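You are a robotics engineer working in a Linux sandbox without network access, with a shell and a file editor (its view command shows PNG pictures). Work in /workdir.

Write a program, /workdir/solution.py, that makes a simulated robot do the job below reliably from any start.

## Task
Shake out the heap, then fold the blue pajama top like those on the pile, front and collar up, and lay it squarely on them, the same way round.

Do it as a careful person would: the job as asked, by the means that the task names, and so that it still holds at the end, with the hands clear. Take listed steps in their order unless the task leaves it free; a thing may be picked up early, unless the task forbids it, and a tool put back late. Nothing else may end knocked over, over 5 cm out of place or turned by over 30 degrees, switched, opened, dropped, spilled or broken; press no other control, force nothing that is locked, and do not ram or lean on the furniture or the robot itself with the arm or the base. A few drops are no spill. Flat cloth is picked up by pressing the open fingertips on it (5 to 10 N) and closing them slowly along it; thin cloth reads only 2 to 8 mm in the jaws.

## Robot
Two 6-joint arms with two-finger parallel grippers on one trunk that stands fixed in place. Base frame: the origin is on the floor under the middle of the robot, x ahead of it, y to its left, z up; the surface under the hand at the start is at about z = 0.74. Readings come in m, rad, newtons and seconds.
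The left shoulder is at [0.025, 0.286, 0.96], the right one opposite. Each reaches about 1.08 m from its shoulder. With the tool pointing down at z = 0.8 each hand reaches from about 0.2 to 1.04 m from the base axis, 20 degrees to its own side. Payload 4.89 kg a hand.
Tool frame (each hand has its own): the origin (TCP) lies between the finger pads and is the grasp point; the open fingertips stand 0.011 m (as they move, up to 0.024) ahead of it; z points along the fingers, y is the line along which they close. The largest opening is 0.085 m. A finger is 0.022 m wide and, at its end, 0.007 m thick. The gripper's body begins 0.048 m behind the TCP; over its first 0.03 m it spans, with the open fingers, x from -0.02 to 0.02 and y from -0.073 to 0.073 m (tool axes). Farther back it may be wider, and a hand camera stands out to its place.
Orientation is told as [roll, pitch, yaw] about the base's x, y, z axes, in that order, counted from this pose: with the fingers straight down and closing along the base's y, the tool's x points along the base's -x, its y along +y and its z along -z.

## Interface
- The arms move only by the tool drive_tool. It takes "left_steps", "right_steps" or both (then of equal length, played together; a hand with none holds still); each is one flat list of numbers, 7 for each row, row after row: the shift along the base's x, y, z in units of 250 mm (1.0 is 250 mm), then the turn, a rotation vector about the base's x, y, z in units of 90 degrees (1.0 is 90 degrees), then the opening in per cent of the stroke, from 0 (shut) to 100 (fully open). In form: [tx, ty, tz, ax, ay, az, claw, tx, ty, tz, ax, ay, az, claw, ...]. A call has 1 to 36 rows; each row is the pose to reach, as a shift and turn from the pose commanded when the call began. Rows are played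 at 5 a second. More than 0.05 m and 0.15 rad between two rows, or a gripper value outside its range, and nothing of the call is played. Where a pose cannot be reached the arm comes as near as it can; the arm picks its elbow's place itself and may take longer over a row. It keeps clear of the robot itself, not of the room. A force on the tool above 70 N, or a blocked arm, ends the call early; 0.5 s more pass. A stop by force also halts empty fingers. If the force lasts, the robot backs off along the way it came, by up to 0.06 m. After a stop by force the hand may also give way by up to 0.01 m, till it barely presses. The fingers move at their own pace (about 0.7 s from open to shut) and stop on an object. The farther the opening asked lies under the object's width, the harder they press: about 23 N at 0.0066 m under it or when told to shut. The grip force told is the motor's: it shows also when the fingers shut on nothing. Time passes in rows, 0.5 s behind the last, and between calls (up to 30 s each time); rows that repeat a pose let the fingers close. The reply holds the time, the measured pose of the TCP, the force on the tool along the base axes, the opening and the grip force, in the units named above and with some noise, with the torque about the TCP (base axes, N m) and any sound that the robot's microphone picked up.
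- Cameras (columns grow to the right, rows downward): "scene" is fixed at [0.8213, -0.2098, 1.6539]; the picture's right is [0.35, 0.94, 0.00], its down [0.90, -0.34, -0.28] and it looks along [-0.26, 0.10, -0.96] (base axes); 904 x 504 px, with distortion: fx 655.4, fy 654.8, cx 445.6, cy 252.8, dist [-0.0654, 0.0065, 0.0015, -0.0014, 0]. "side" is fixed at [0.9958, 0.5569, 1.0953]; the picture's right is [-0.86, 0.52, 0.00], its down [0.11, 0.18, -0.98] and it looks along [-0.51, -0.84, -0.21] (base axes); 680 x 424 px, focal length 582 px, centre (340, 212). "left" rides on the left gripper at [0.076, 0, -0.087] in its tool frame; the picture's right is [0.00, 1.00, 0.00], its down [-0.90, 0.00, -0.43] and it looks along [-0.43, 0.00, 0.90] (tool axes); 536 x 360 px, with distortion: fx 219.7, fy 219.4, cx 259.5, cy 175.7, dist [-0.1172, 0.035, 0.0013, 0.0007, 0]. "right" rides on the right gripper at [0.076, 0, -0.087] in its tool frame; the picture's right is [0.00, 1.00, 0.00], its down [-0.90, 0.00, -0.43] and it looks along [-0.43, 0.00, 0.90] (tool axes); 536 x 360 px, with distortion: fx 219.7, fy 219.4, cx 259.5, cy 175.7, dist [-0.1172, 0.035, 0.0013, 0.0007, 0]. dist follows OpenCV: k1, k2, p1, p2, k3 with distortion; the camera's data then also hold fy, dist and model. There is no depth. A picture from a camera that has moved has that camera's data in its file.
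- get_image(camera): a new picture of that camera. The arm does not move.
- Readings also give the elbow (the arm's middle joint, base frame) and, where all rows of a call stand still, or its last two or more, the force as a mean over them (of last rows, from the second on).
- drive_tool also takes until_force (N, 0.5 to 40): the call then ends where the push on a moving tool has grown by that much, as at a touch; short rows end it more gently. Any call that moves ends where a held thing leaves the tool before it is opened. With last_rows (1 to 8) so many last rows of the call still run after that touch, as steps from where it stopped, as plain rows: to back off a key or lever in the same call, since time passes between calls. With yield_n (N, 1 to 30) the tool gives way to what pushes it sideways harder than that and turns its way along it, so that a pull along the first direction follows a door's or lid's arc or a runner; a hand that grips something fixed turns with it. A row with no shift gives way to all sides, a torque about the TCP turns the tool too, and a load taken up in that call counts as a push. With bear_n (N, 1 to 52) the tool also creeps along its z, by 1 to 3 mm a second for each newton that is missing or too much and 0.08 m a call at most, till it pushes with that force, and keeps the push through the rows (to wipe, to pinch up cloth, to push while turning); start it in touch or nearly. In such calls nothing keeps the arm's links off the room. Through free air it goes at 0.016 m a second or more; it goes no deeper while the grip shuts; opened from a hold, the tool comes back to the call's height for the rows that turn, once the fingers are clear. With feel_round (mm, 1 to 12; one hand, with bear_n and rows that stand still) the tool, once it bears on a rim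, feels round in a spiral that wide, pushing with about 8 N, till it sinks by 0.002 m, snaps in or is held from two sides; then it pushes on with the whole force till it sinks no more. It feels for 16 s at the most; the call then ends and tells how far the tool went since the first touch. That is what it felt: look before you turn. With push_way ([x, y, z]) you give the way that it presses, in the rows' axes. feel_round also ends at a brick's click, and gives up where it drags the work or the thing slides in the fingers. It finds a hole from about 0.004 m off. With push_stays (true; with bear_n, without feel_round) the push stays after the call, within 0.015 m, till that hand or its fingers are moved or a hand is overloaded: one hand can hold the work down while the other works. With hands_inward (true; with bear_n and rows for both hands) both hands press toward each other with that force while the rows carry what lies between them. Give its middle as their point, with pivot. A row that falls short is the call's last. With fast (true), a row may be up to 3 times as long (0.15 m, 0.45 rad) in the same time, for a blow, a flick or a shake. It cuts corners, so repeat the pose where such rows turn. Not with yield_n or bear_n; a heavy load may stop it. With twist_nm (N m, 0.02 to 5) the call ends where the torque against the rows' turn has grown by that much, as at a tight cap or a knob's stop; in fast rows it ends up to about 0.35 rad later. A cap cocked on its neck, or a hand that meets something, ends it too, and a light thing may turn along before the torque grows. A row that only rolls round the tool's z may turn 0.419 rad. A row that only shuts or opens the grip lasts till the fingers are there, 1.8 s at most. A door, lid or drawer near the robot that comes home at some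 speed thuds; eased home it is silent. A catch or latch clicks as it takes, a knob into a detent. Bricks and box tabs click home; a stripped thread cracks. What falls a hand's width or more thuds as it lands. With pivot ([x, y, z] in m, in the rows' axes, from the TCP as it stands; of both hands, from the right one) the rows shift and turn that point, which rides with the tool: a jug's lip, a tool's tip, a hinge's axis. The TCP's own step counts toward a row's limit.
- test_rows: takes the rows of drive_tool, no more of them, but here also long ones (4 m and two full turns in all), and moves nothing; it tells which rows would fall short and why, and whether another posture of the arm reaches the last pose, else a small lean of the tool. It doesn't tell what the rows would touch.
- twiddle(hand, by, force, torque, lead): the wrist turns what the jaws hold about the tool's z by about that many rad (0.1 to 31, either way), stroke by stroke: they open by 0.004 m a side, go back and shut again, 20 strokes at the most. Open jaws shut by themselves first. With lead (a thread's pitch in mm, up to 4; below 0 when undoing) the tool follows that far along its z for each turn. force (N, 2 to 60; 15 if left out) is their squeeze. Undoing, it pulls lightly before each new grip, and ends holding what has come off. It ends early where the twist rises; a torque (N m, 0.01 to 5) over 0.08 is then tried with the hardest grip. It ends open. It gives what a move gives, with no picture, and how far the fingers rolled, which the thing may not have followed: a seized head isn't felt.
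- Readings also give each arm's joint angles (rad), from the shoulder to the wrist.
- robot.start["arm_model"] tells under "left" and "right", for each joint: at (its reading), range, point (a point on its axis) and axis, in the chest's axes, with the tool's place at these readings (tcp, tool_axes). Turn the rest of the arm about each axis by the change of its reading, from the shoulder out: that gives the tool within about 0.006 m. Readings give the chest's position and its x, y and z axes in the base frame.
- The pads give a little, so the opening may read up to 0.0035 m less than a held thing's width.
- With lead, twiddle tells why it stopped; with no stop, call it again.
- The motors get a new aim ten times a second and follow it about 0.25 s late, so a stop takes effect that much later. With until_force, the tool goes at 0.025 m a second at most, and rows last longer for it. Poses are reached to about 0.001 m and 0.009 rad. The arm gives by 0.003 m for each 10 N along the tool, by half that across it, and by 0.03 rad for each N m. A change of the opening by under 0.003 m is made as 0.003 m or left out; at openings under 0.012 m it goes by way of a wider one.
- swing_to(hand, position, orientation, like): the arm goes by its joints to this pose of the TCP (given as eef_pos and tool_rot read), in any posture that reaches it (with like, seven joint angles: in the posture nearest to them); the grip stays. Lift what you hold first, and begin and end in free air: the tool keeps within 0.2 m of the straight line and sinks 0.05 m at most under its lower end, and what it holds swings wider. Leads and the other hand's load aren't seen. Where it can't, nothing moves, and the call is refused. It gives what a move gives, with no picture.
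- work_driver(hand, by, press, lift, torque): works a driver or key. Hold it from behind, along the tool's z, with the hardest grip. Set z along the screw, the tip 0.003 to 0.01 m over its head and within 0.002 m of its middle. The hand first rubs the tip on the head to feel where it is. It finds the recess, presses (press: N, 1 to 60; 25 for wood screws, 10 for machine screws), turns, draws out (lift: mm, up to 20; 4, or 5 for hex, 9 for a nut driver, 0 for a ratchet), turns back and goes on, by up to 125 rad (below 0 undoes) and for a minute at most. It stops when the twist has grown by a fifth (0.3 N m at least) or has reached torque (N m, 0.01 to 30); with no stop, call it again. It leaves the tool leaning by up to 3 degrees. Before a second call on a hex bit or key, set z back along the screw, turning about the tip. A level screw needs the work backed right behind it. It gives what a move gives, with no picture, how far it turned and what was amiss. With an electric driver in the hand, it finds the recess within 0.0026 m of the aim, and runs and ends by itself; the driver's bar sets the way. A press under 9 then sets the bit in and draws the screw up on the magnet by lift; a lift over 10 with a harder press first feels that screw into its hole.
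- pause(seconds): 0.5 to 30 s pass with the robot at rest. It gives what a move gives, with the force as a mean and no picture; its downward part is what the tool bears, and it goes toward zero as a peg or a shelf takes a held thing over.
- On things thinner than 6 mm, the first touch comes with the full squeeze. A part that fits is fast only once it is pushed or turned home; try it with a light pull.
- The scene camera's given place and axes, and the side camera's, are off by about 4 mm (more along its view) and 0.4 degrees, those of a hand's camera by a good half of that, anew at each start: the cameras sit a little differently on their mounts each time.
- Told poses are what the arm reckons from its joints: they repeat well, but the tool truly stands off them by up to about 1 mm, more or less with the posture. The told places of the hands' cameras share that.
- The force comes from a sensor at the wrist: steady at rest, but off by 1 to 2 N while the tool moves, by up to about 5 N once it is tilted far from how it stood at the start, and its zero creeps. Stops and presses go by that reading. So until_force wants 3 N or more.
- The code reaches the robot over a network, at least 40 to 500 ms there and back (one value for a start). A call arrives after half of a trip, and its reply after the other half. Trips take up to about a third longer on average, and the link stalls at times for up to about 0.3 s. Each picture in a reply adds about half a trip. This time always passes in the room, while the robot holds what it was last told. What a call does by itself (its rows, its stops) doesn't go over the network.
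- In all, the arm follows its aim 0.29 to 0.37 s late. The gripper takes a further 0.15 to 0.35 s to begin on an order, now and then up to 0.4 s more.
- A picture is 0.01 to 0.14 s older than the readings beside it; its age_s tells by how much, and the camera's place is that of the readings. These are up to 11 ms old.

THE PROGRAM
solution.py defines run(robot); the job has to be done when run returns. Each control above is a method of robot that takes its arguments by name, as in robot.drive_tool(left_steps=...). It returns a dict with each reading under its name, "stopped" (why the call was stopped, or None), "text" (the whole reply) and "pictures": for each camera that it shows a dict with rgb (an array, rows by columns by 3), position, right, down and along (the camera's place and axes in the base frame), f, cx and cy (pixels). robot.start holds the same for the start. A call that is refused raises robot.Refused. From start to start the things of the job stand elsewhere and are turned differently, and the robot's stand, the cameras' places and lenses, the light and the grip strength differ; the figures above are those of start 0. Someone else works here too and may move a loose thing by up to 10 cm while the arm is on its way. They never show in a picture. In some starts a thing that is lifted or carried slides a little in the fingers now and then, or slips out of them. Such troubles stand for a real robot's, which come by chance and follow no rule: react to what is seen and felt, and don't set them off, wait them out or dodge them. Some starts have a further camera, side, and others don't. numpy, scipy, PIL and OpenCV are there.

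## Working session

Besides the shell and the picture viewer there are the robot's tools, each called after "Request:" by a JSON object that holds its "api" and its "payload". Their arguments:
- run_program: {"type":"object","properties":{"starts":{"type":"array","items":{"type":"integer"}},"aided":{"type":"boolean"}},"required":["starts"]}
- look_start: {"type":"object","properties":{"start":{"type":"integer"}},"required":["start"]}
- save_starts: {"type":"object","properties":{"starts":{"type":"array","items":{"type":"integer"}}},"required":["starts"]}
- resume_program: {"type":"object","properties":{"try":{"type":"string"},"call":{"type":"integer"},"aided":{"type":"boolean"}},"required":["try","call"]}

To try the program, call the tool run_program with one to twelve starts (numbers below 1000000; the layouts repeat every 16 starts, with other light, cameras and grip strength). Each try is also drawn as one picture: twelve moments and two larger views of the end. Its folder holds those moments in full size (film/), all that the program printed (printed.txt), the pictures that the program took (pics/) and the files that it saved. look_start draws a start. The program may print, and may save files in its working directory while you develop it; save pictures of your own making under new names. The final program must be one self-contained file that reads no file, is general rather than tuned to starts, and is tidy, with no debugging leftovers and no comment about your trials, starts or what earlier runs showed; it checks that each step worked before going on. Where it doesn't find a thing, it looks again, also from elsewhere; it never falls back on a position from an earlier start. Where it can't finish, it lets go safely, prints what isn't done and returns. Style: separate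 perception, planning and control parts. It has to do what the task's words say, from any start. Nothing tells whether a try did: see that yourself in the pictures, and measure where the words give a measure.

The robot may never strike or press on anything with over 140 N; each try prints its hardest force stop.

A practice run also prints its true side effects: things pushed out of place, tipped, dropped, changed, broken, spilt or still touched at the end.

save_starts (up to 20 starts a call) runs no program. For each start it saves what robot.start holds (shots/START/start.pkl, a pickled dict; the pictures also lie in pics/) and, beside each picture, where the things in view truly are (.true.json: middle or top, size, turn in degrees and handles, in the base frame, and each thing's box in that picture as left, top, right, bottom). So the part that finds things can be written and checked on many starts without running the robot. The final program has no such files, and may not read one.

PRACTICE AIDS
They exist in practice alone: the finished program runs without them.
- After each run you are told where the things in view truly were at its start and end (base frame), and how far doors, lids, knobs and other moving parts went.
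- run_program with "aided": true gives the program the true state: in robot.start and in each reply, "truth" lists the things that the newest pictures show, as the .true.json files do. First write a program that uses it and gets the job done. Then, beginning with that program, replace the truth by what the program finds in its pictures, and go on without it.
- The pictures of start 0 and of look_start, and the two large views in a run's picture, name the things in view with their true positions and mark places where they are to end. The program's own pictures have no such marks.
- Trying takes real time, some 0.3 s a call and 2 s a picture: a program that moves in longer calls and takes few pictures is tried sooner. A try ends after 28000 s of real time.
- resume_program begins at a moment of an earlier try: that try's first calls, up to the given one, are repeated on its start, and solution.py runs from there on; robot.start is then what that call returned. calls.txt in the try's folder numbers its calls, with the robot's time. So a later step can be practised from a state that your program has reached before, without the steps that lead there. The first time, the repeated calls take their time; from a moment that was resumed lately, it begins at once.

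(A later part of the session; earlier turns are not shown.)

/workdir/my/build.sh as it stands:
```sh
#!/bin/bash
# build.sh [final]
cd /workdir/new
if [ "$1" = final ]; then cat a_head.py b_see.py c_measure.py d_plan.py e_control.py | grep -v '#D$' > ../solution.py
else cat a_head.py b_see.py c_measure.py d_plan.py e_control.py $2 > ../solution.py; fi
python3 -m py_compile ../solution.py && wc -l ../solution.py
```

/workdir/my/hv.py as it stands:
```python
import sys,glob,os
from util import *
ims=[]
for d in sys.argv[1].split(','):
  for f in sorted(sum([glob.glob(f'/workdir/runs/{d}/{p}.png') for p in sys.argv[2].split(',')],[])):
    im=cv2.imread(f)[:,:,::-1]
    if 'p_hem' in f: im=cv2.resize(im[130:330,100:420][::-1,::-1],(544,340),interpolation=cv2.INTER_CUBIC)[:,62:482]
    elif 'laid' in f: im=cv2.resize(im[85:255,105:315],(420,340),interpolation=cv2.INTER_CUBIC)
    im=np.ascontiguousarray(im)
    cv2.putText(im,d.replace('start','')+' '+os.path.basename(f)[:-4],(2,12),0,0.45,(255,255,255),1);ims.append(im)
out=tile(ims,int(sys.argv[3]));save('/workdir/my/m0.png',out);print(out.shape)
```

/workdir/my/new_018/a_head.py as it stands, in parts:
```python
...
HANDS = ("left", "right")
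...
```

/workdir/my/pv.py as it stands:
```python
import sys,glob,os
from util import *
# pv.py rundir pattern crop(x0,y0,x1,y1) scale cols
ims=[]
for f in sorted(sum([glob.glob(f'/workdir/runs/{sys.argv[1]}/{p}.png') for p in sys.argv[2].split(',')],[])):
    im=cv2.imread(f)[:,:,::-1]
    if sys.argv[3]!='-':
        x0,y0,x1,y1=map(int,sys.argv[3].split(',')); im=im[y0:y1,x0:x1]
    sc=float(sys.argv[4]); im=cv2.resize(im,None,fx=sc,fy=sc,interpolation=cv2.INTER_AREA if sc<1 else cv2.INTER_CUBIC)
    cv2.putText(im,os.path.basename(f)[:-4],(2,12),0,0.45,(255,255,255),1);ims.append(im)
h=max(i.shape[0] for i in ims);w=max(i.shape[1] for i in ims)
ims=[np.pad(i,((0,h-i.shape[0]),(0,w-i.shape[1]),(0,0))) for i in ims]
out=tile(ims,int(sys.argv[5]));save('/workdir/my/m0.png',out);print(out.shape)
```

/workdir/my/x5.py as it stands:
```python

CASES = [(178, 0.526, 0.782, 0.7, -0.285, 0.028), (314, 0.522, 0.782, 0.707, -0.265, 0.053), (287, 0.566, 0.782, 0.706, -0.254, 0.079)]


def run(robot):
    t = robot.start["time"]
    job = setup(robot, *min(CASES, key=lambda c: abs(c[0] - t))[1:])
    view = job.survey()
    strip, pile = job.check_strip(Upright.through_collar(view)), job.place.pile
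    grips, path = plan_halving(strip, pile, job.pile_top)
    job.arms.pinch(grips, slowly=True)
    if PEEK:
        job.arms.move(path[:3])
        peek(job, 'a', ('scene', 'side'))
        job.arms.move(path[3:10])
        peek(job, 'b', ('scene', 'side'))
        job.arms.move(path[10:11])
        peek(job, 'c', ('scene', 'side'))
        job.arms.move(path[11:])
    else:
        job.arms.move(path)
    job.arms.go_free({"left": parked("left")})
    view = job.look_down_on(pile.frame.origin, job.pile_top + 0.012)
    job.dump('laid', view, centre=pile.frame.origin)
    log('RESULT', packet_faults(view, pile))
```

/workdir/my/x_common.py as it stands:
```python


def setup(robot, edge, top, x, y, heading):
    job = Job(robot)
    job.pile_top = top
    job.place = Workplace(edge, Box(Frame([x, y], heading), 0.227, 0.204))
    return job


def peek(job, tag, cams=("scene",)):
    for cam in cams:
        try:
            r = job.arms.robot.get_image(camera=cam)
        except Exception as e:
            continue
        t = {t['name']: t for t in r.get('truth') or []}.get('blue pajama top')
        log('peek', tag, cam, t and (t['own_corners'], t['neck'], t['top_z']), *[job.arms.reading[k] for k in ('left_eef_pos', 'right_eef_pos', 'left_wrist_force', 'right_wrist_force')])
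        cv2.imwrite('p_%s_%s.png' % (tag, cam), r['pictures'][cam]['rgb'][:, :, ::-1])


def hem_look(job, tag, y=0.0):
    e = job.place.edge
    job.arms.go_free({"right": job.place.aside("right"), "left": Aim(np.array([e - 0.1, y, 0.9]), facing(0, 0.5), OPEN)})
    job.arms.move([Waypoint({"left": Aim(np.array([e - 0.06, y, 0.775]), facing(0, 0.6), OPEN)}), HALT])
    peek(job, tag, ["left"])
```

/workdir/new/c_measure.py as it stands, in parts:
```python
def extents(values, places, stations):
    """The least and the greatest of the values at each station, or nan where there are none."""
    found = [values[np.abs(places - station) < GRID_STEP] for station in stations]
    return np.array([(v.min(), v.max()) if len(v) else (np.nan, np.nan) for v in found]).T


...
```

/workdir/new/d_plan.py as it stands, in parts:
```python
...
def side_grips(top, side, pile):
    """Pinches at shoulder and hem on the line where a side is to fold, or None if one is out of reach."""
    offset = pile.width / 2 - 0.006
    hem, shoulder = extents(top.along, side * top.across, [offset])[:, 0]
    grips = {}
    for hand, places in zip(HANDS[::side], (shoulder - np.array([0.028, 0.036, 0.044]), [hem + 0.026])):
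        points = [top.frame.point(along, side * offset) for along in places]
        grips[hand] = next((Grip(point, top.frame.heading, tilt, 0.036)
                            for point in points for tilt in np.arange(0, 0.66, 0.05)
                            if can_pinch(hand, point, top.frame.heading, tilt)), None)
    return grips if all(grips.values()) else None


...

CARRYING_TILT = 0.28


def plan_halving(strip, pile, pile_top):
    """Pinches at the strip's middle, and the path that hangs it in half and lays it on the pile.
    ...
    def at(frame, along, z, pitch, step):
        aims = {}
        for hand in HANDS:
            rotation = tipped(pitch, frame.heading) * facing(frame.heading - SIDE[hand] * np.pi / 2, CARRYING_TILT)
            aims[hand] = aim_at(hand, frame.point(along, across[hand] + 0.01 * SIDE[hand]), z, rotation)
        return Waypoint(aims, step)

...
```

Request:
{"api": "resume_program", "payload": {"try": "018_start34", "call": 69, "aided": true}}

```text
start 34: the program ran to its end; ended at 206 s after 9 calls; force stops 0; side effects: pj pile was pushed out of place; picture: runs/021_start34/film.png
truly, at the start (base frame, m): blue pajama top middle [0.738, -0.111, 0.772], its own corners (two of the hem, then the upper outer ends) [[0.674, -0.112, 0.741], [0.749, -0.111, 0.741], [0.834, -0.183, 0.741], [0.7, -0.186, 0.741]], the middle of its top edge [0.803, -0.21, 0.743], 18% lying open; folded pink pajama top middle [0.762, -0.584, 0.771], turned -118.0 degrees; folded green pajama top middle [0.757, -0.586, 0.75], turned -120.0 degrees
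truly, at the end (base frame, m): blue pajama top middle [0.697, -0.284, 0.794], its own corners (two of the hem, then the upper outer ends) [[0.817, -0.215, 0.783], [0.814, -0.332, 0.786], [0.753, -0.279, 0.796], [0.744, -0.254, 0.787]], the middle of its top edge [0.819, -0.284, 0.786], 29% lying open; folded pink pajama top middle [0.704, -0.284, 0.771], turned -88.0 degrees; folded green pajama top middle [0.711, -0.287, 0.75], turned -89.0 degrees
```

```bash
cd /workdir; cat my/x_common.py my/x5.py > my/x.py; echo "PEEK=True; CARRYING_TILT=0.34" >> my/x.py; my/build.sh dev ../my/x.py
```

```text
1478 ../solution.py
```

Request:
{"api": "resume_program", "payload": {"try": "018_start34", "call": 69, "aided": true}}

```text
start 34: the program ran to its end; ended at 208 s after 17 calls; force stops 0; side effects: pj pile was pushed out of place; picture: runs/022_start34/film.png
truly, at the start (base frame, m): blue pajama top middle [0.738, -0.111, 0.772], its own corners (two of the hem, then the upper outer ends) [[0.674, -0.112, 0.741], [0.749, -0.111, 0.741], [0.834, -0.183, 0.741], [0.7, -0.186, 0.741]], the middle of its top edge [0.803, -0.21, 0.743], 18% lying open; folded pink pajama top middle [0.762, -0.584, 0.771], turned -118.0 degrees; folded green pajama top middle [0.757, -0.586, 0.75], turned -120.0 degrees
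truly, at the end (base frame, m): blue pajama top middle [0.696, -0.287, 0.794], its own corners (two of the hem, then the upper outer ends) [[0.813, -0.223, 0.785], [0.787, -0.336, 0.798], [0.757, -0.279, 0.795], [0.746, -0.255, 0.791]], the middle of its top edge [0.816, -0.287, 0.783], 28% lying open; folded pink pajama top middle [0.704, -0.284, 0.771], turned -88.0 degrees; folded green pajama top middle [0.711, -0.287, 0.75], turned -89.0 degrees
```

```bash
cd /workdir; tail -qn 5 runs/021_start34/log.txt runs/022_start34/log.txt | cut -c1-260; ls runs/022_start34; cd my; python3 hv.py 018_start34,021_start34,022_start34,020_start34 'v*laid*' 4
```

```text
v01 laid #9 t=206 cpu 2 area 0.051 ([[0.817, -0.215, 0.783], [0.814, -0.332, 0.786], [0.753, -0.279, 0.796], [0.744, -0.254, 0.787]], [0.819, -0.284, 0.786], 0.29, 0.817) ('pink', [0.704, -0.284, 0.771], -88.0) ('gree', [0.711, -0.287, 0.75], -89.0)
  packet beyond [0.0, -0.0, 0.006, 0.009] sticks [0.011, 0.001, 0.001, 0.003] collar [0.124, -0.004, -0.068, 0.236] motif 27.92 fill 0.921 
   R [-98, -96, -98, -99, -99, -99, -102, -104, -106, -109, -109, -109, -112, -114, -116, -117, -119] 
   L [103, 103, 101, 100, 102, 104, 105, 107, 109, 108, 110, 112, 113, 113, 115, 114, 114]
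RESULT []
v01 laid #11 t=207 cpu 2 area 0.051 ([[0.813, -0.223, 0.785], [0.787, -0.336, 0.798], [0.757, -0.279, 0.795], [0.746, -0.255, 0.791]], [0.816, -0.287, 0.783], 0.28, 0.818) ('pink', [0.704, -0.284, 0.771], -88.0) ('gree', [0.711, -0.287, 0.75], -89.0)
  packet beyond [0.002, 0.0, 0.005, 0.005] sticks [0.007, 0.001, 0.002, 0.009] collar [0.123, -0.008, -0.038, 0.335] motif 29.0 fill 0.928 
   R [-100, -100, -100, -101, -101, -103, -104, -106, -106, -107, -109, -109, -110, -112, -114, -117, -119] 
   L [99, 99, 99, 98, 100, 102, 103, 105, 107, 108, 108, 110, 111, 113, 115, 114, 114]
RESULT []
calls.txt
film
film.png
log.txt
p_a_scene.png
p_a_side.png
p_b_scene.png
p_b_side.png
p_c_scene.png
p_c_side.png
pics
printed.txt
solution.py
v01_laid.png
(340, 1680, 3)
```

View /workdir/my/m0.png

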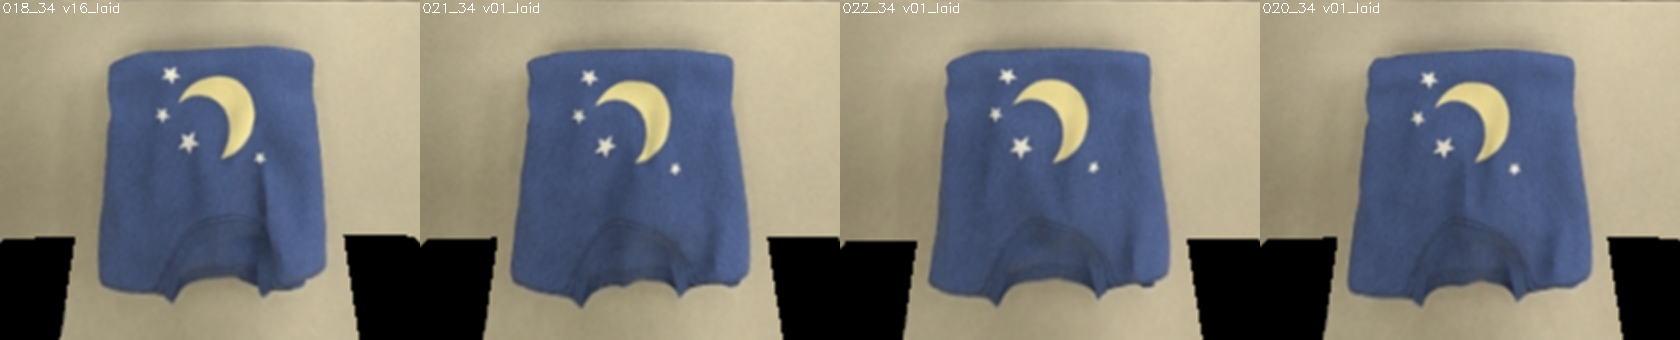

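```bash
cd /workdir/my; python3 pv.py 022_start34 'p_*side' - 0.9 3
```

```text
(382, 1836, 3)
```

View /workdir/my/m0.png

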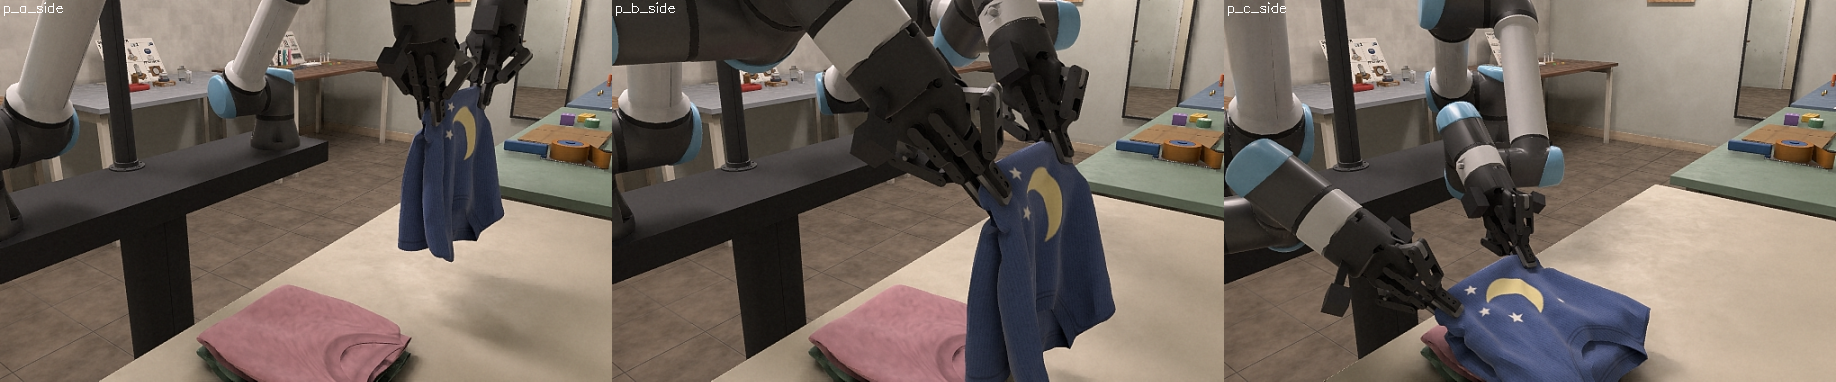

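```bash
cd /workdir; python3 - <<'EOF'
def sub(f,a,b):
    s=open('new/'+f).read();assert s.count(a)==1,(f,a,s.count(a));open('new/'+f,'w').write(s.replace(a,b))
sub('d_plan.py','CARRYING_TILT = 0.28\n\n\n','')
sub('d_plan.py','np.pi / 2, CARRYING_TILT)','np.pi / 2, 0.34)')
sub('d_plan.py','''    """Pinches at shoulder and hem on the line where a side is to fold, or None if one is out of reach."""
    offset = pile.width / 2 - 0.006
    hem, shoulder = extents(top.along, side * top.across, [offset])[:, 0]
    grips = {}
    for hand, places in zip(HANDS[::side], (shoulder - np.array([0.028, 0.036, 0.044]), [hem + 0.026])):
''','''    """Pinches at shoulder and hem on the line where a side is to fold, or None if one is out of reach.

    The line runs a little inside the pile's width, more so at the shoulder, as the folds give when lifted.
    """
    offsets = pile.width / 2 - np.array([0.011, 0.007])
    (_, hem), (shoulder, _) = extents(top.along, side * top.across, offsets)
    grips = {}
    for hand, offset, places in zip(HANDS[::side], offsets,
                                    (shoulder - np.array([0.028, 0.036, 0.044]), [hem + 0.026])):
''')
EOF
my/build.sh; cd my; python3 dry.py x 0 6 8; cd ..; cp -r new my/new_023
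```

```text
1428 ../solution.py
== 0 0.518 [ 0.73589778 -0.62538171] (0.22833369672298431, 0.20301246643066406) 7.3
side 20.5 clear 0.19 [np.float64(0.3), np.float64(0.0)]
side 31.2 clear 0.19 [np.float64(0.3), np.float64(0.0)]
   push [ 1.    0.38 -0.23] -> [ 0.704 -0.244] 0.0 lean 0.10
['it is not on the pile'] 66.09999999999997 clear 0.17
   push [-1.    0.38  0.23] -> [ 0.748 -0.624] 0.23 lean 0.10
end 79.29999999999994 3.43573039
== 6 0.5680000000000001 [ 0.78598624 -0.60936981] (0.22936438024044037, 0.20329785346984863) 7.3
side 20.3 clear 0.19 [np.float64(0.45), np.float64(0.0)]
side 30.800000000000004 clear 0.19 [np.float64(0.4), np.float64(0.0)]
   push [ 1.    0.36 -0.1 ] -> [ 0.778 -0.244] 0.01 lean 0.10
   push [2.   0.04 0.  ] -> [ 0.733 -0.244] 0.01 lean 0.00
['it is not on the pile'] 72.19999999999997 clear 0.17
   push [0.   0.05 0.  ] -> [ 0.778 -0.244] 0.01 lean 0.10
   push [-1.    0.37  0.08] -> [ 0.795 -0.61 ] 0.09 lean 0.10
end 91.69999999999995 5.72672025
== 8 0.5680000000000001 [ 0.88160479 -0.3899883 ] (0.22814041376113892, 0.202662855386734) 7.5
   push [-1.    0.08  0.  ] -> [ 0.91  -0.469] 0.19 lean 0.10
side 28.200000000000003 clear 0.19 [np.float64(0.45), np.float64(0.0)]
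side 38.7 clear 0.19 [np.float64(0.4), np.float64(0.0)]
   push [ 1.    0.23 -0.19] -> [ 0.888 -0.244] -0.0 lean 0.10
   push [2.   0.15 0.  ] -> [ 0.734 -0.244] -0.0 lean 0.40
['it is not on the pile'] 79.89999999999996 clear 0.17
   push [0.   0.15 0.  ] -> [ 0.88  -0.244] -0.0 lean 0.10
   push [-1.    0.15  0.19] -> [ 0.894 -0.391] 0.19 lean 0.10
end 98.39999999999993 8.180353504
```

Request:
{"api": "run_program", "payload": {"starts": [44,45,46,47,48,49,50,51,53,55,57,58]}}

```text
start 44: the program ran to its end; ended at 409 s after 168 calls; force stops 0; side effects: none; picture: runs/023_start44/film.png
truly, at the start (base frame, m): blue pajama top middle [0.751, -0.139, 0.772], its own corners (two of the hem, then the upper outer ends) [[0.77, -0.2, 0.741], [0.748, -0.128, 0.741], [0.794, -0.026, 0.741], [0.834, -0.155, 0.741]], the middle of its top edge [0.828, -0.048, 0.743], 18% lying open; folded pink pajama top middle [0.732, -0.518, 0.771], turned -112.0 degrees; folded green pajama top middle [0.727, -0.522, 0.75], turned -114.0 degrees
truly, at the end (base frame, m): blue pajama top middle [0.712, -0.507, 0.797], its own corners (two of the hem, then the upper outer ends) [[0.836, -0.528, 0.783], [0.794, -0.611, 0.787], [0.758, -0.473, 0.804], [0.741, -0.521, 0.792]], the middle of its top edge [0.818, -0.555, 0.785], 26% lying open; folded pink pajama top middle [0.725, -0.509, 0.771], turned -114.0 degrees; folded green pajama top middle [0.728, -0.511, 0.75], turned -115.0 degrees
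The top will be folded again: the front is not smooth
The top lies folded on the pile.

start 45: the program ran to its end; ended at 195 s after 73 calls; force stops 0; side effects: none; picture: runs/023_start45/film.png
truly, at the start (base frame, m): blue pajama top middle [0.76, -0.125, 0.77], its own corners (two of the hem, then the upper outer ends) [[0.799, -0.195, 0.742], [0.788, -0.113, 0.745], [0.83, -0.074, 0.741], [0.734, -0.226, 0.741]], the middle of its top edge [0.709, -0.037, 0.749], 18% lying open; folded pink pajama top middle [0.704, -0.471, 0.771], turned -92.0 degrees; folded green pajama top middle [0.701, -0.481, 0.75], turned -94.0 degrees
truly, at the end (base frame, m): blue pajama top middle [0.696, -0.47, 0.796], its own corners (two of the hem, then the upper outer ends) [[0.809, -0.442, 0.799], [0.803, -0.509, 0.793], [0.741, -0.465, 0.798], [0.723, -0.486, 0.789]], the middle of its top edge [0.818, -0.468, 0.799], 26% lying open; folded pink pajama top middle [0.705, -0.467, 0.771], turned -93.0 degrees; folded green pajama top middle [0.703, -0.472, 0.75], turned -94.0 degrees
The top lies folded on the pile.

start 46: the program ran to its end; ended at 572 s after 208 calls; force stops 0; side effects: none; picture: runs/023_start46/film.png
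truly, at the start (base frame, m): blue pajama top middle [0.762, -0.119, 0.77], its own corners (two of the hem, then the upper outer ends) [[0.841, -0.128, 0.742], [0.768, -0.089, 0.745], [0.761, -0.032, 0.741], [0.829, -0.199, 0.741]], the middle of its top edge [0.661, -0.109, 0.749], 18% lying open; folded pink pajama top middle [0.79, -0.556, 0.771], turned -117.0 degrees; folded green pajama top middle [0.784, -0.558, 0.75], turned -120.0 degrees
truly, at the end (base frame, m): blue pajama top middle [0.786, -0.539, 0.793], its own corners (two of the hem, then the upper outer ends) [[0.909, -0.549, 0.793], [0.866, -0.624, 0.791], [0.854, -0.554, 0.791], [0.878, -0.477, 0.789]], the middle of its top edge [0.885, -0.612, 0.786], 29% lying open; folded pink pajama top middle [0.79, -0.542, 0.771], turned -121.0 degrees; folded green pajama top middle [0.792, -0.542, 0.75], turned -121.0 degrees
The top lies folded on the pile.

start 47: the program ran to its end; ended at 670 s after 243 calls; force stops 0; side effects: none; picture: runs/023_start47/film.png
truly, at the start (base frame, m): blue pajama top middle [0.737, -0.114, 0.772], its own corners (two of the hem, then the upper outer ends) [[0.674, -0.126, 0.741], [0.748, -0.113, 0.741], [0.843, -0.17, 0.741], [0.711, -0.194, 0.741]], the middle of its top edge [0.817, -0.201, 0.743], 18% lying open; folded pink pajama top middle [0.705, -0.464, 0.771], turned -83.0 degrees; folded green pajama top middle [0.707, -0.467, 0.75], turned -86.0 degrees
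truly, at the end (base frame, m): blue pajama top middle [0.689, -0.45, 0.795], its own corners (two of the hem, then the upper outer ends) [[0.792, -0.413, 0.786], [0.799, -0.507, 0.795], [0.741, -0.429, 0.806], [0.749, -0.416, 0.797]], the middle of its top edge [0.811, -0.441, 0.784], 28% lying open; folded pink pajama top middle [0.7, -0.451, 0.771], turned -86.0 degrees; folded green pajama top middle [0.703, -0.452, 0.75], turned -88.0 degrees
The top lies folded on the pile.

start 48: the program ran to its end; ended at 222 s after 89 calls; force stops 0; side effects: none; picture: runs/023_start48/film.png
truly, at the start (base frame, m): blue pajama top middle [0.736, -0.118, 0.772], its own corners (two of the hem, then the upper outer ends) [[0.676, -0.141, 0.741], [0.747, -0.114, 0.741], [0.851, -0.151, 0.741], [0.727, -0.201, 0.741]], the middle of its top edge [0.832, -0.187, 0.743], 18% lying open
truly, at the end (base frame, m): blue pajama top middle [0.744, -0.626, 0.793], its own corners (two of the hem, then the upper outer ends) [[0.852, -0.572, 0.788], [0.837, -0.658, 0.799], [0.829, -0.613, 0.787], [0.788, -0.631, 0.787]], the middle of its top edge [0.859, -0.583, 0.787], 29% lying open; folded pink pajama top middle [0.75, -0.616, 0.771], turned -79.0 degrees; folded green pajama top middle [0.753, -0.613, 0.75], turned -81.0 degrees
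The top lies folded on the pile.

start 49: the program ran to its end; ended at 458 s after 166 calls; force stops 0; side effects: none; picture: runs/023_start49/film.png
truly, at the start (base frame, m): blue pajama top middle [0.737, -0.114, 0.772], its own corners (two of the hem, then the upper outer ends) [[0.674, -0.126, 0.741], [0.748, -0.113, 0.741], [0.843, -0.169, 0.741], [0.711, -0.194, 0.741]], the middle of its top edge [0.818, -0.201, 0.743], 18% lying open; folded pink pajama top middle [0.737, -0.596, 0.771], turned -72.0 degrees; folded green pajama top middle [0.74, -0.598, 0.75], turned -75.0 degrees
truly, at the end (base frame, m): blue pajama top middle [0.733, -0.586, 0.794], its own corners (two of the hem, then the upper outer ends) [[0.837, -0.537, 0.788], [0.819, -0.599, 0.804], [0.785, -0.54, 0.795], [0.8, -0.593, 0.79]], the middle of its top edge [0.849, -0.558, 0.788], 28% lying open; folded pink pajama top middle [0.739, -0.587, 0.771], turned -74.0 degrees; folded green pajama top middle [0.741, -0.582, 0.75], turned -76.0 degrees
The top lies folded on the pile.

start 50: the program ran to its end; ended at 486 s after 184 calls; force stops 0; side effects: none; picture: runs/023_start50/film.png
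truly, at the start (base frame, m): blue pajama top middle [0.738, -0.111, 0.772], its own corners (two of the hem, then the upper outer ends) [[0.674, -0.112, 0.741], [0.749, -0.112, 0.741], [0.834, -0.183, 0.741], [0.7, -0.186, 0.741]], the middle of its top edge [0.803, -0.21, 0.743], 18% lying open; folded pink pajama top middle [0.762, -0.584, 0.771], turned -118.0 degrees
truly, at the end (base frame, m): blue pajama top middle [0.756, -0.573, 0.795], its own corners (two of the hem, then the upper outer ends) [[0.901, -0.572, 0.79], [0.826, -0.679, 0.793], [0.818, -0.579, 0.797], [0.803, -0.579, 0.787]], the middle of its top edge [0.86, -0.638, 0.785], 28% lying open; folded pink pajama top middle [0.758, -0.576, 0.771], turned -121.0 degrees; folded green pajama top middle [0.76, -0.577, 0.75], turned -122.0 degrees
The top will be folded again: its size is not the pile's
Shaking out was cut short: a pinch came up empty
The top lies folded on the pile.

start 51: the program ran to its end; ended at 232 s after 83 calls; force stops 0; side effects: none; picture: runs/023_start51/film.png
truly, at the start (base frame, m): blue pajama top middle [0.74, -0.108, 0.772], its own corners (two of the hem, then the upper outer ends) [[0.677, -0.097, 0.741], [0.751, -0.111, 0.741], [0.821, -0.197, 0.741], [0.688, -0.174, 0.741]], the middle of its top edge [0.786, -0.218, 0.743], 18% lying open
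truly, at the end (base frame, m): blue pajama top middle [0.834, -0.529, 0.795], its own corners (two of the hem, then the upper outer ends) [[0.957, -0.45, 0.783], [0.942, -0.559, 0.795], [0.887, -0.474, 0.797], [0.872, -0.585, 0.798]], the middle of its top edge [0.951, -0.509, 0.785], 26% lying open; folded pink pajama top middle [0.839, -0.524, 0.771], turned -82.0 degrees
The top lies folded on the pile.

start 53: the program ran to its end; ended at 297 s after 99 calls; force stops 0; side effects: none; picture: runs/023_start53/film.png
truly, at the start (base frame, m): blue pajama top middle [0.76, -0.125, 0.77], its own corners (two of the hem, then the upper outer ends) [[0.797, -0.196, 0.742], [0.788, -0.113, 0.745], [0.831, -0.076, 0.741], [0.731, -0.225, 0.741]], the middle of its top edge [0.712, -0.035, 0.749], 17% lying open; folded pink pajama top middle [0.844, -0.563, 0.771], turned -95.0 degrees; folded green pajama top middle [0.841, -0.575, 0.75], turned -97.0 degrees
truly, at the end (base frame, m): blue pajama top middle [0.833, -0.555, 0.796], its own corners (two of the hem, then the upper outer ends) [[0.978, -0.488, 0.782], [0.928, -0.643, 0.792], [0.867, -0.579, 0.794], [0.877, -0.536, 0.791]], the middle of its top edge [0.953, -0.583, 0.783], 28% lying open; folded pink pajama top middle [0.841, -0.552, 0.771], turned -97.0 degrees
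The top lies folded on the pile.

start 55: the program ran to its end; ended at 416 s after 150 calls; force stops 0; side effects: none; picture: runs/023_start55/film.png
truly, at the start (base frame, m): blue pajama top middle [0.736, -0.025, 0.772], its own corners (two of the hem, then the upper outer ends) [[0.69, -0.069, 0.741], [0.745, -0.018, 0.741], [0.856, -0.013, 0.741], [0.759, -0.106, 0.741]], the middle of its top edge [0.852, -0.053, 0.743], 18% lying open; folded pink pajama top middle [0.848, -0.479, 0.771], turned -93.0 degrees; folded green pajama top middle [0.845, -0.491, 0.75], turned -96.0 degrees
truly, at the end (base frame, m): blue pajama top middle [0.846, -0.478, 0.796], its own corners (two of the hem, then the upper outer ends) [[0.979, -0.439, 0.787], [0.933, -0.516, 0.81], [0.911, -0.469, 0.796], [0.88, -0.483, 0.79]], the middle of its top edge [0.963, -0.487, 0.788], 26% lying open; folded pink pajama top middle [0.853, -0.473, 0.771], turned -96.0 degrees
The top lies folded on the pile.

start 57: the program ran to its end; ended at 342 s after 138 calls; force stops 0; side effects: none; picture: runs/023_start57/film.png
truly, at the start (base frame, m): blue pajama top middle [0.766, -0.104, 0.772], its own corners (two of the hem, then the upper outer ends) [[0.774, -0.041, 0.741], [0.764, -0.116, 0.741], [0.681, -0.19, 0.741], [0.697, -0.056, 0.741]], the middle of its top edge [0.659, -0.156, 0.743], 18% lying open; folded pink pajama top middle [0.797, -0.601, 0.771], turned -109.0 degrees; folded green pajama top middle [0.792, -0.607, 0.75], turned -112.0 degrees
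truly, at the end (base frame, m): blue pajama top middle [0.783, -0.593, 0.795], its own corners (two of the hem, then the upper outer ends) [[0.915, -0.605, 0.787], [0.859, -0.681, 0.785], [0.852, -0.556, 0.805], [0.814, -0.625, 0.792]], the middle of its top edge [0.9, -0.632, 0.784], 27% lying open; folded pink pajama top middle [0.79, -0.592, 0.771], turned -112.0 degrees; folded green pajama top middle [0.794, -0.596, 0.75], turned -113.0 degrees
Shaking out was cut short: a pinch came up empty
The top lies folded on the pile.

start 58: the program ran to its end; ended at 210 s after 83 calls; force stops 0; side effects: none; picture: runs/023_start58/film.png
truly, at the start (base frame, m): blue pajama top middle [0.748, -0.119, 0.77], its own corners (two of the hem, then the upper outer ends) [[0.678, -0.08, 0.742], [0.731, -0.144, 0.745], [0.716, -0.199, 0.741], [0.716, -0.019, 0.741]], the middle of its top edge [0.838, -0.166, 0.749], 18% lying open; folded pink pajama top middle [0.786, -0.621, 0.771], turned -88.0 degrees; folded green pajama top middle [0.783, -0.629, 0.75], turned -91.0 degrees
truly, at the end (base frame, m): blue pajama top middle [0.786, -0.615, 0.794], its own corners (two of the hem, then the upper outer ends) [[0.915, -0.568, 0.784], [0.898, -0.666, 0.791], [0.853, -0.611, 0.796], [0.834, -0.62, 0.787]], the middle of its top edge [0.904, -0.603, 0.786], 28% lying open; folded pink pajama top middle [0.789, -0.612, 0.771], turned -93.0 degrees
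The top lies folded on the pile.
```

```bash
cd /workdir/my; D=$(for s in 44 45 46 47 48 49 50 51 53 55 57 58; do echo -n "023_start$s,"; done); python3 hv.py ${D%,} 'v*laid*' 4; for s in 44 45 46 47 48 49 50 51 53 55 57 58; do grep -A2 "packet beyond" ../runs/023_start$s/log.txt | grep -v "^--" | python3 -c "
import sys,numpy as np
L=sys.stdin.read().strip('\n').split('\n')
for i in range(0,len(L),3):
    print($s,L[i][9:], (np.array(eval(L[i+2].split('L')[1]))-eval(L[i+1].split('R')[1]))[::2].tolist())"; done
```

```text
(1360, 1680, 3)
44 beyond [-0.003, -0.003, 0.008, -0.008] sticks [0.007, 0.002, 0.002, 0.001] collar [0.119, 0.024, -0.048, 0.331] motif 26.88 fill 0.914  [191, 188, 193, 199, 203, 209, 211, 211, 203]
44 beyond [-0.007, 0.004, -0.009, -0.005] sticks [0.002, 0.002, 0.002, 0.002] collar [0.112, -0.004, -0.013, 0.408] motif 31.48 fill 0.93  [189, 182, 183, 188, 191, 196, 199, 199, 196]
45 beyond [0.001, -0.001, -0.002, -0.01] sticks [0.004, 0.001, 0.002, 0.001] collar [0.125, 0.004, -0.004, 0.379] motif 31.92 fill 0.964  [181, 184, 187, 189, 192, 193, 197, 197, 195]
46 beyond [0.004, 0.0, 0.002, 0.004] sticks [0.009, 0.001, 0.001, 0.002] collar [0.128, -0.008, -0.034, 0.311] motif 29.6 fill 0.946  [200, 205, 206, 209, 212, 215, 220, 222, 219]
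47 beyond [0.0, 0.005, 0.0, -0.006] sticks [0.002, 0.001, 0.002, 0.001] collar [0.119, 0.008, -0.016, 0.293] motif 30.24 fill 0.934  [190, 191, 193, 198, 202, 206, 212, 212, 207]
48 beyond [-0.0, 0.003, 0.002, 0.013] sticks [0.006, 0.001, 0.003, 0.006] collar [0.124, 0.016, 0.011, 0.192] motif 31.72 fill 0.912  [189, 193, 198, 204, 214, 222, 230, 234, 233]
49 beyond [0.002, 0.001, 0.007, -0.005] sticks [0.007, 0.001, 0.003, 0.003] collar [0.124, -0.0, 0.04, 0.217] motif 31.36 fill 0.915  [179, 184, 186, 192, 198, 204, 214, 217, 219]
50 beyond [0.008, -0.005, -0.014, -0.009] sticks [0.008, 0.001, 0.003, 0.002] collar [0.125, -0.0, -0.07, 0.496] motif 31.76 fill 0.937  [173, 180, 175, 175, 178, 181, 187, 188, 191]
50 beyond [0.008, -0.004, -0.001, 0.002] sticks [0.011, 0.001, 0.004, 0.002] collar [0.13, -0.0, -0.056, 0.369] motif 31.68 fill 0.936  [189, 193, 189, 195, 199, 204, 212, 213, 217]
51 beyond [0.004, -0.001, -0.011, -0.004] sticks [0.003, 0.002, 0.007, 0.002] collar [0.12, 0.004, 0.01, 0.418] motif 30.64 fill 0.914  [170, 172, 172, 178, 180, 188, 192, 198, 202]
53 beyond [-0.003, -0.002, -0.003, 0.002] sticks [0.008, 0.001, 0.003, 0.002] collar [0.122, -0.012, -0.028, 0.148] motif 33.76 fill 0.95  [199, 198, 200, 202, 206, 210, 211, 215, 215]
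55 beyond [0.008, -0.004, -0.006, -0.004] sticks [0.005, 0.001, 0.002, 0.001] collar [0.125, -0.0, -0.014, 0.459] motif 33.48 fill 0.926  [185, 188, 190, 194, 199, 205, 206, 206, 203]
57 beyond [0.006, -0.002, -0.002, -0.006] sticks [0.004, 0.001, 0.003, 0.002] collar [0.125, 0.012, 0.035, 0.388] motif 31.84 fill 0.924  [177, 179, 183, 187, 193, 199, 201, 205, 205]
58 beyond [0.006, -0.003, -0.002, 0.002] sticks [0.007, 0.001, 0.002, 0.002] collar [0.125, 0.02, -0.036, 0.391] motif 31.28 fill 0.919  [179, 189, 185, 192, 198, 204, 210, 216, 216]
```

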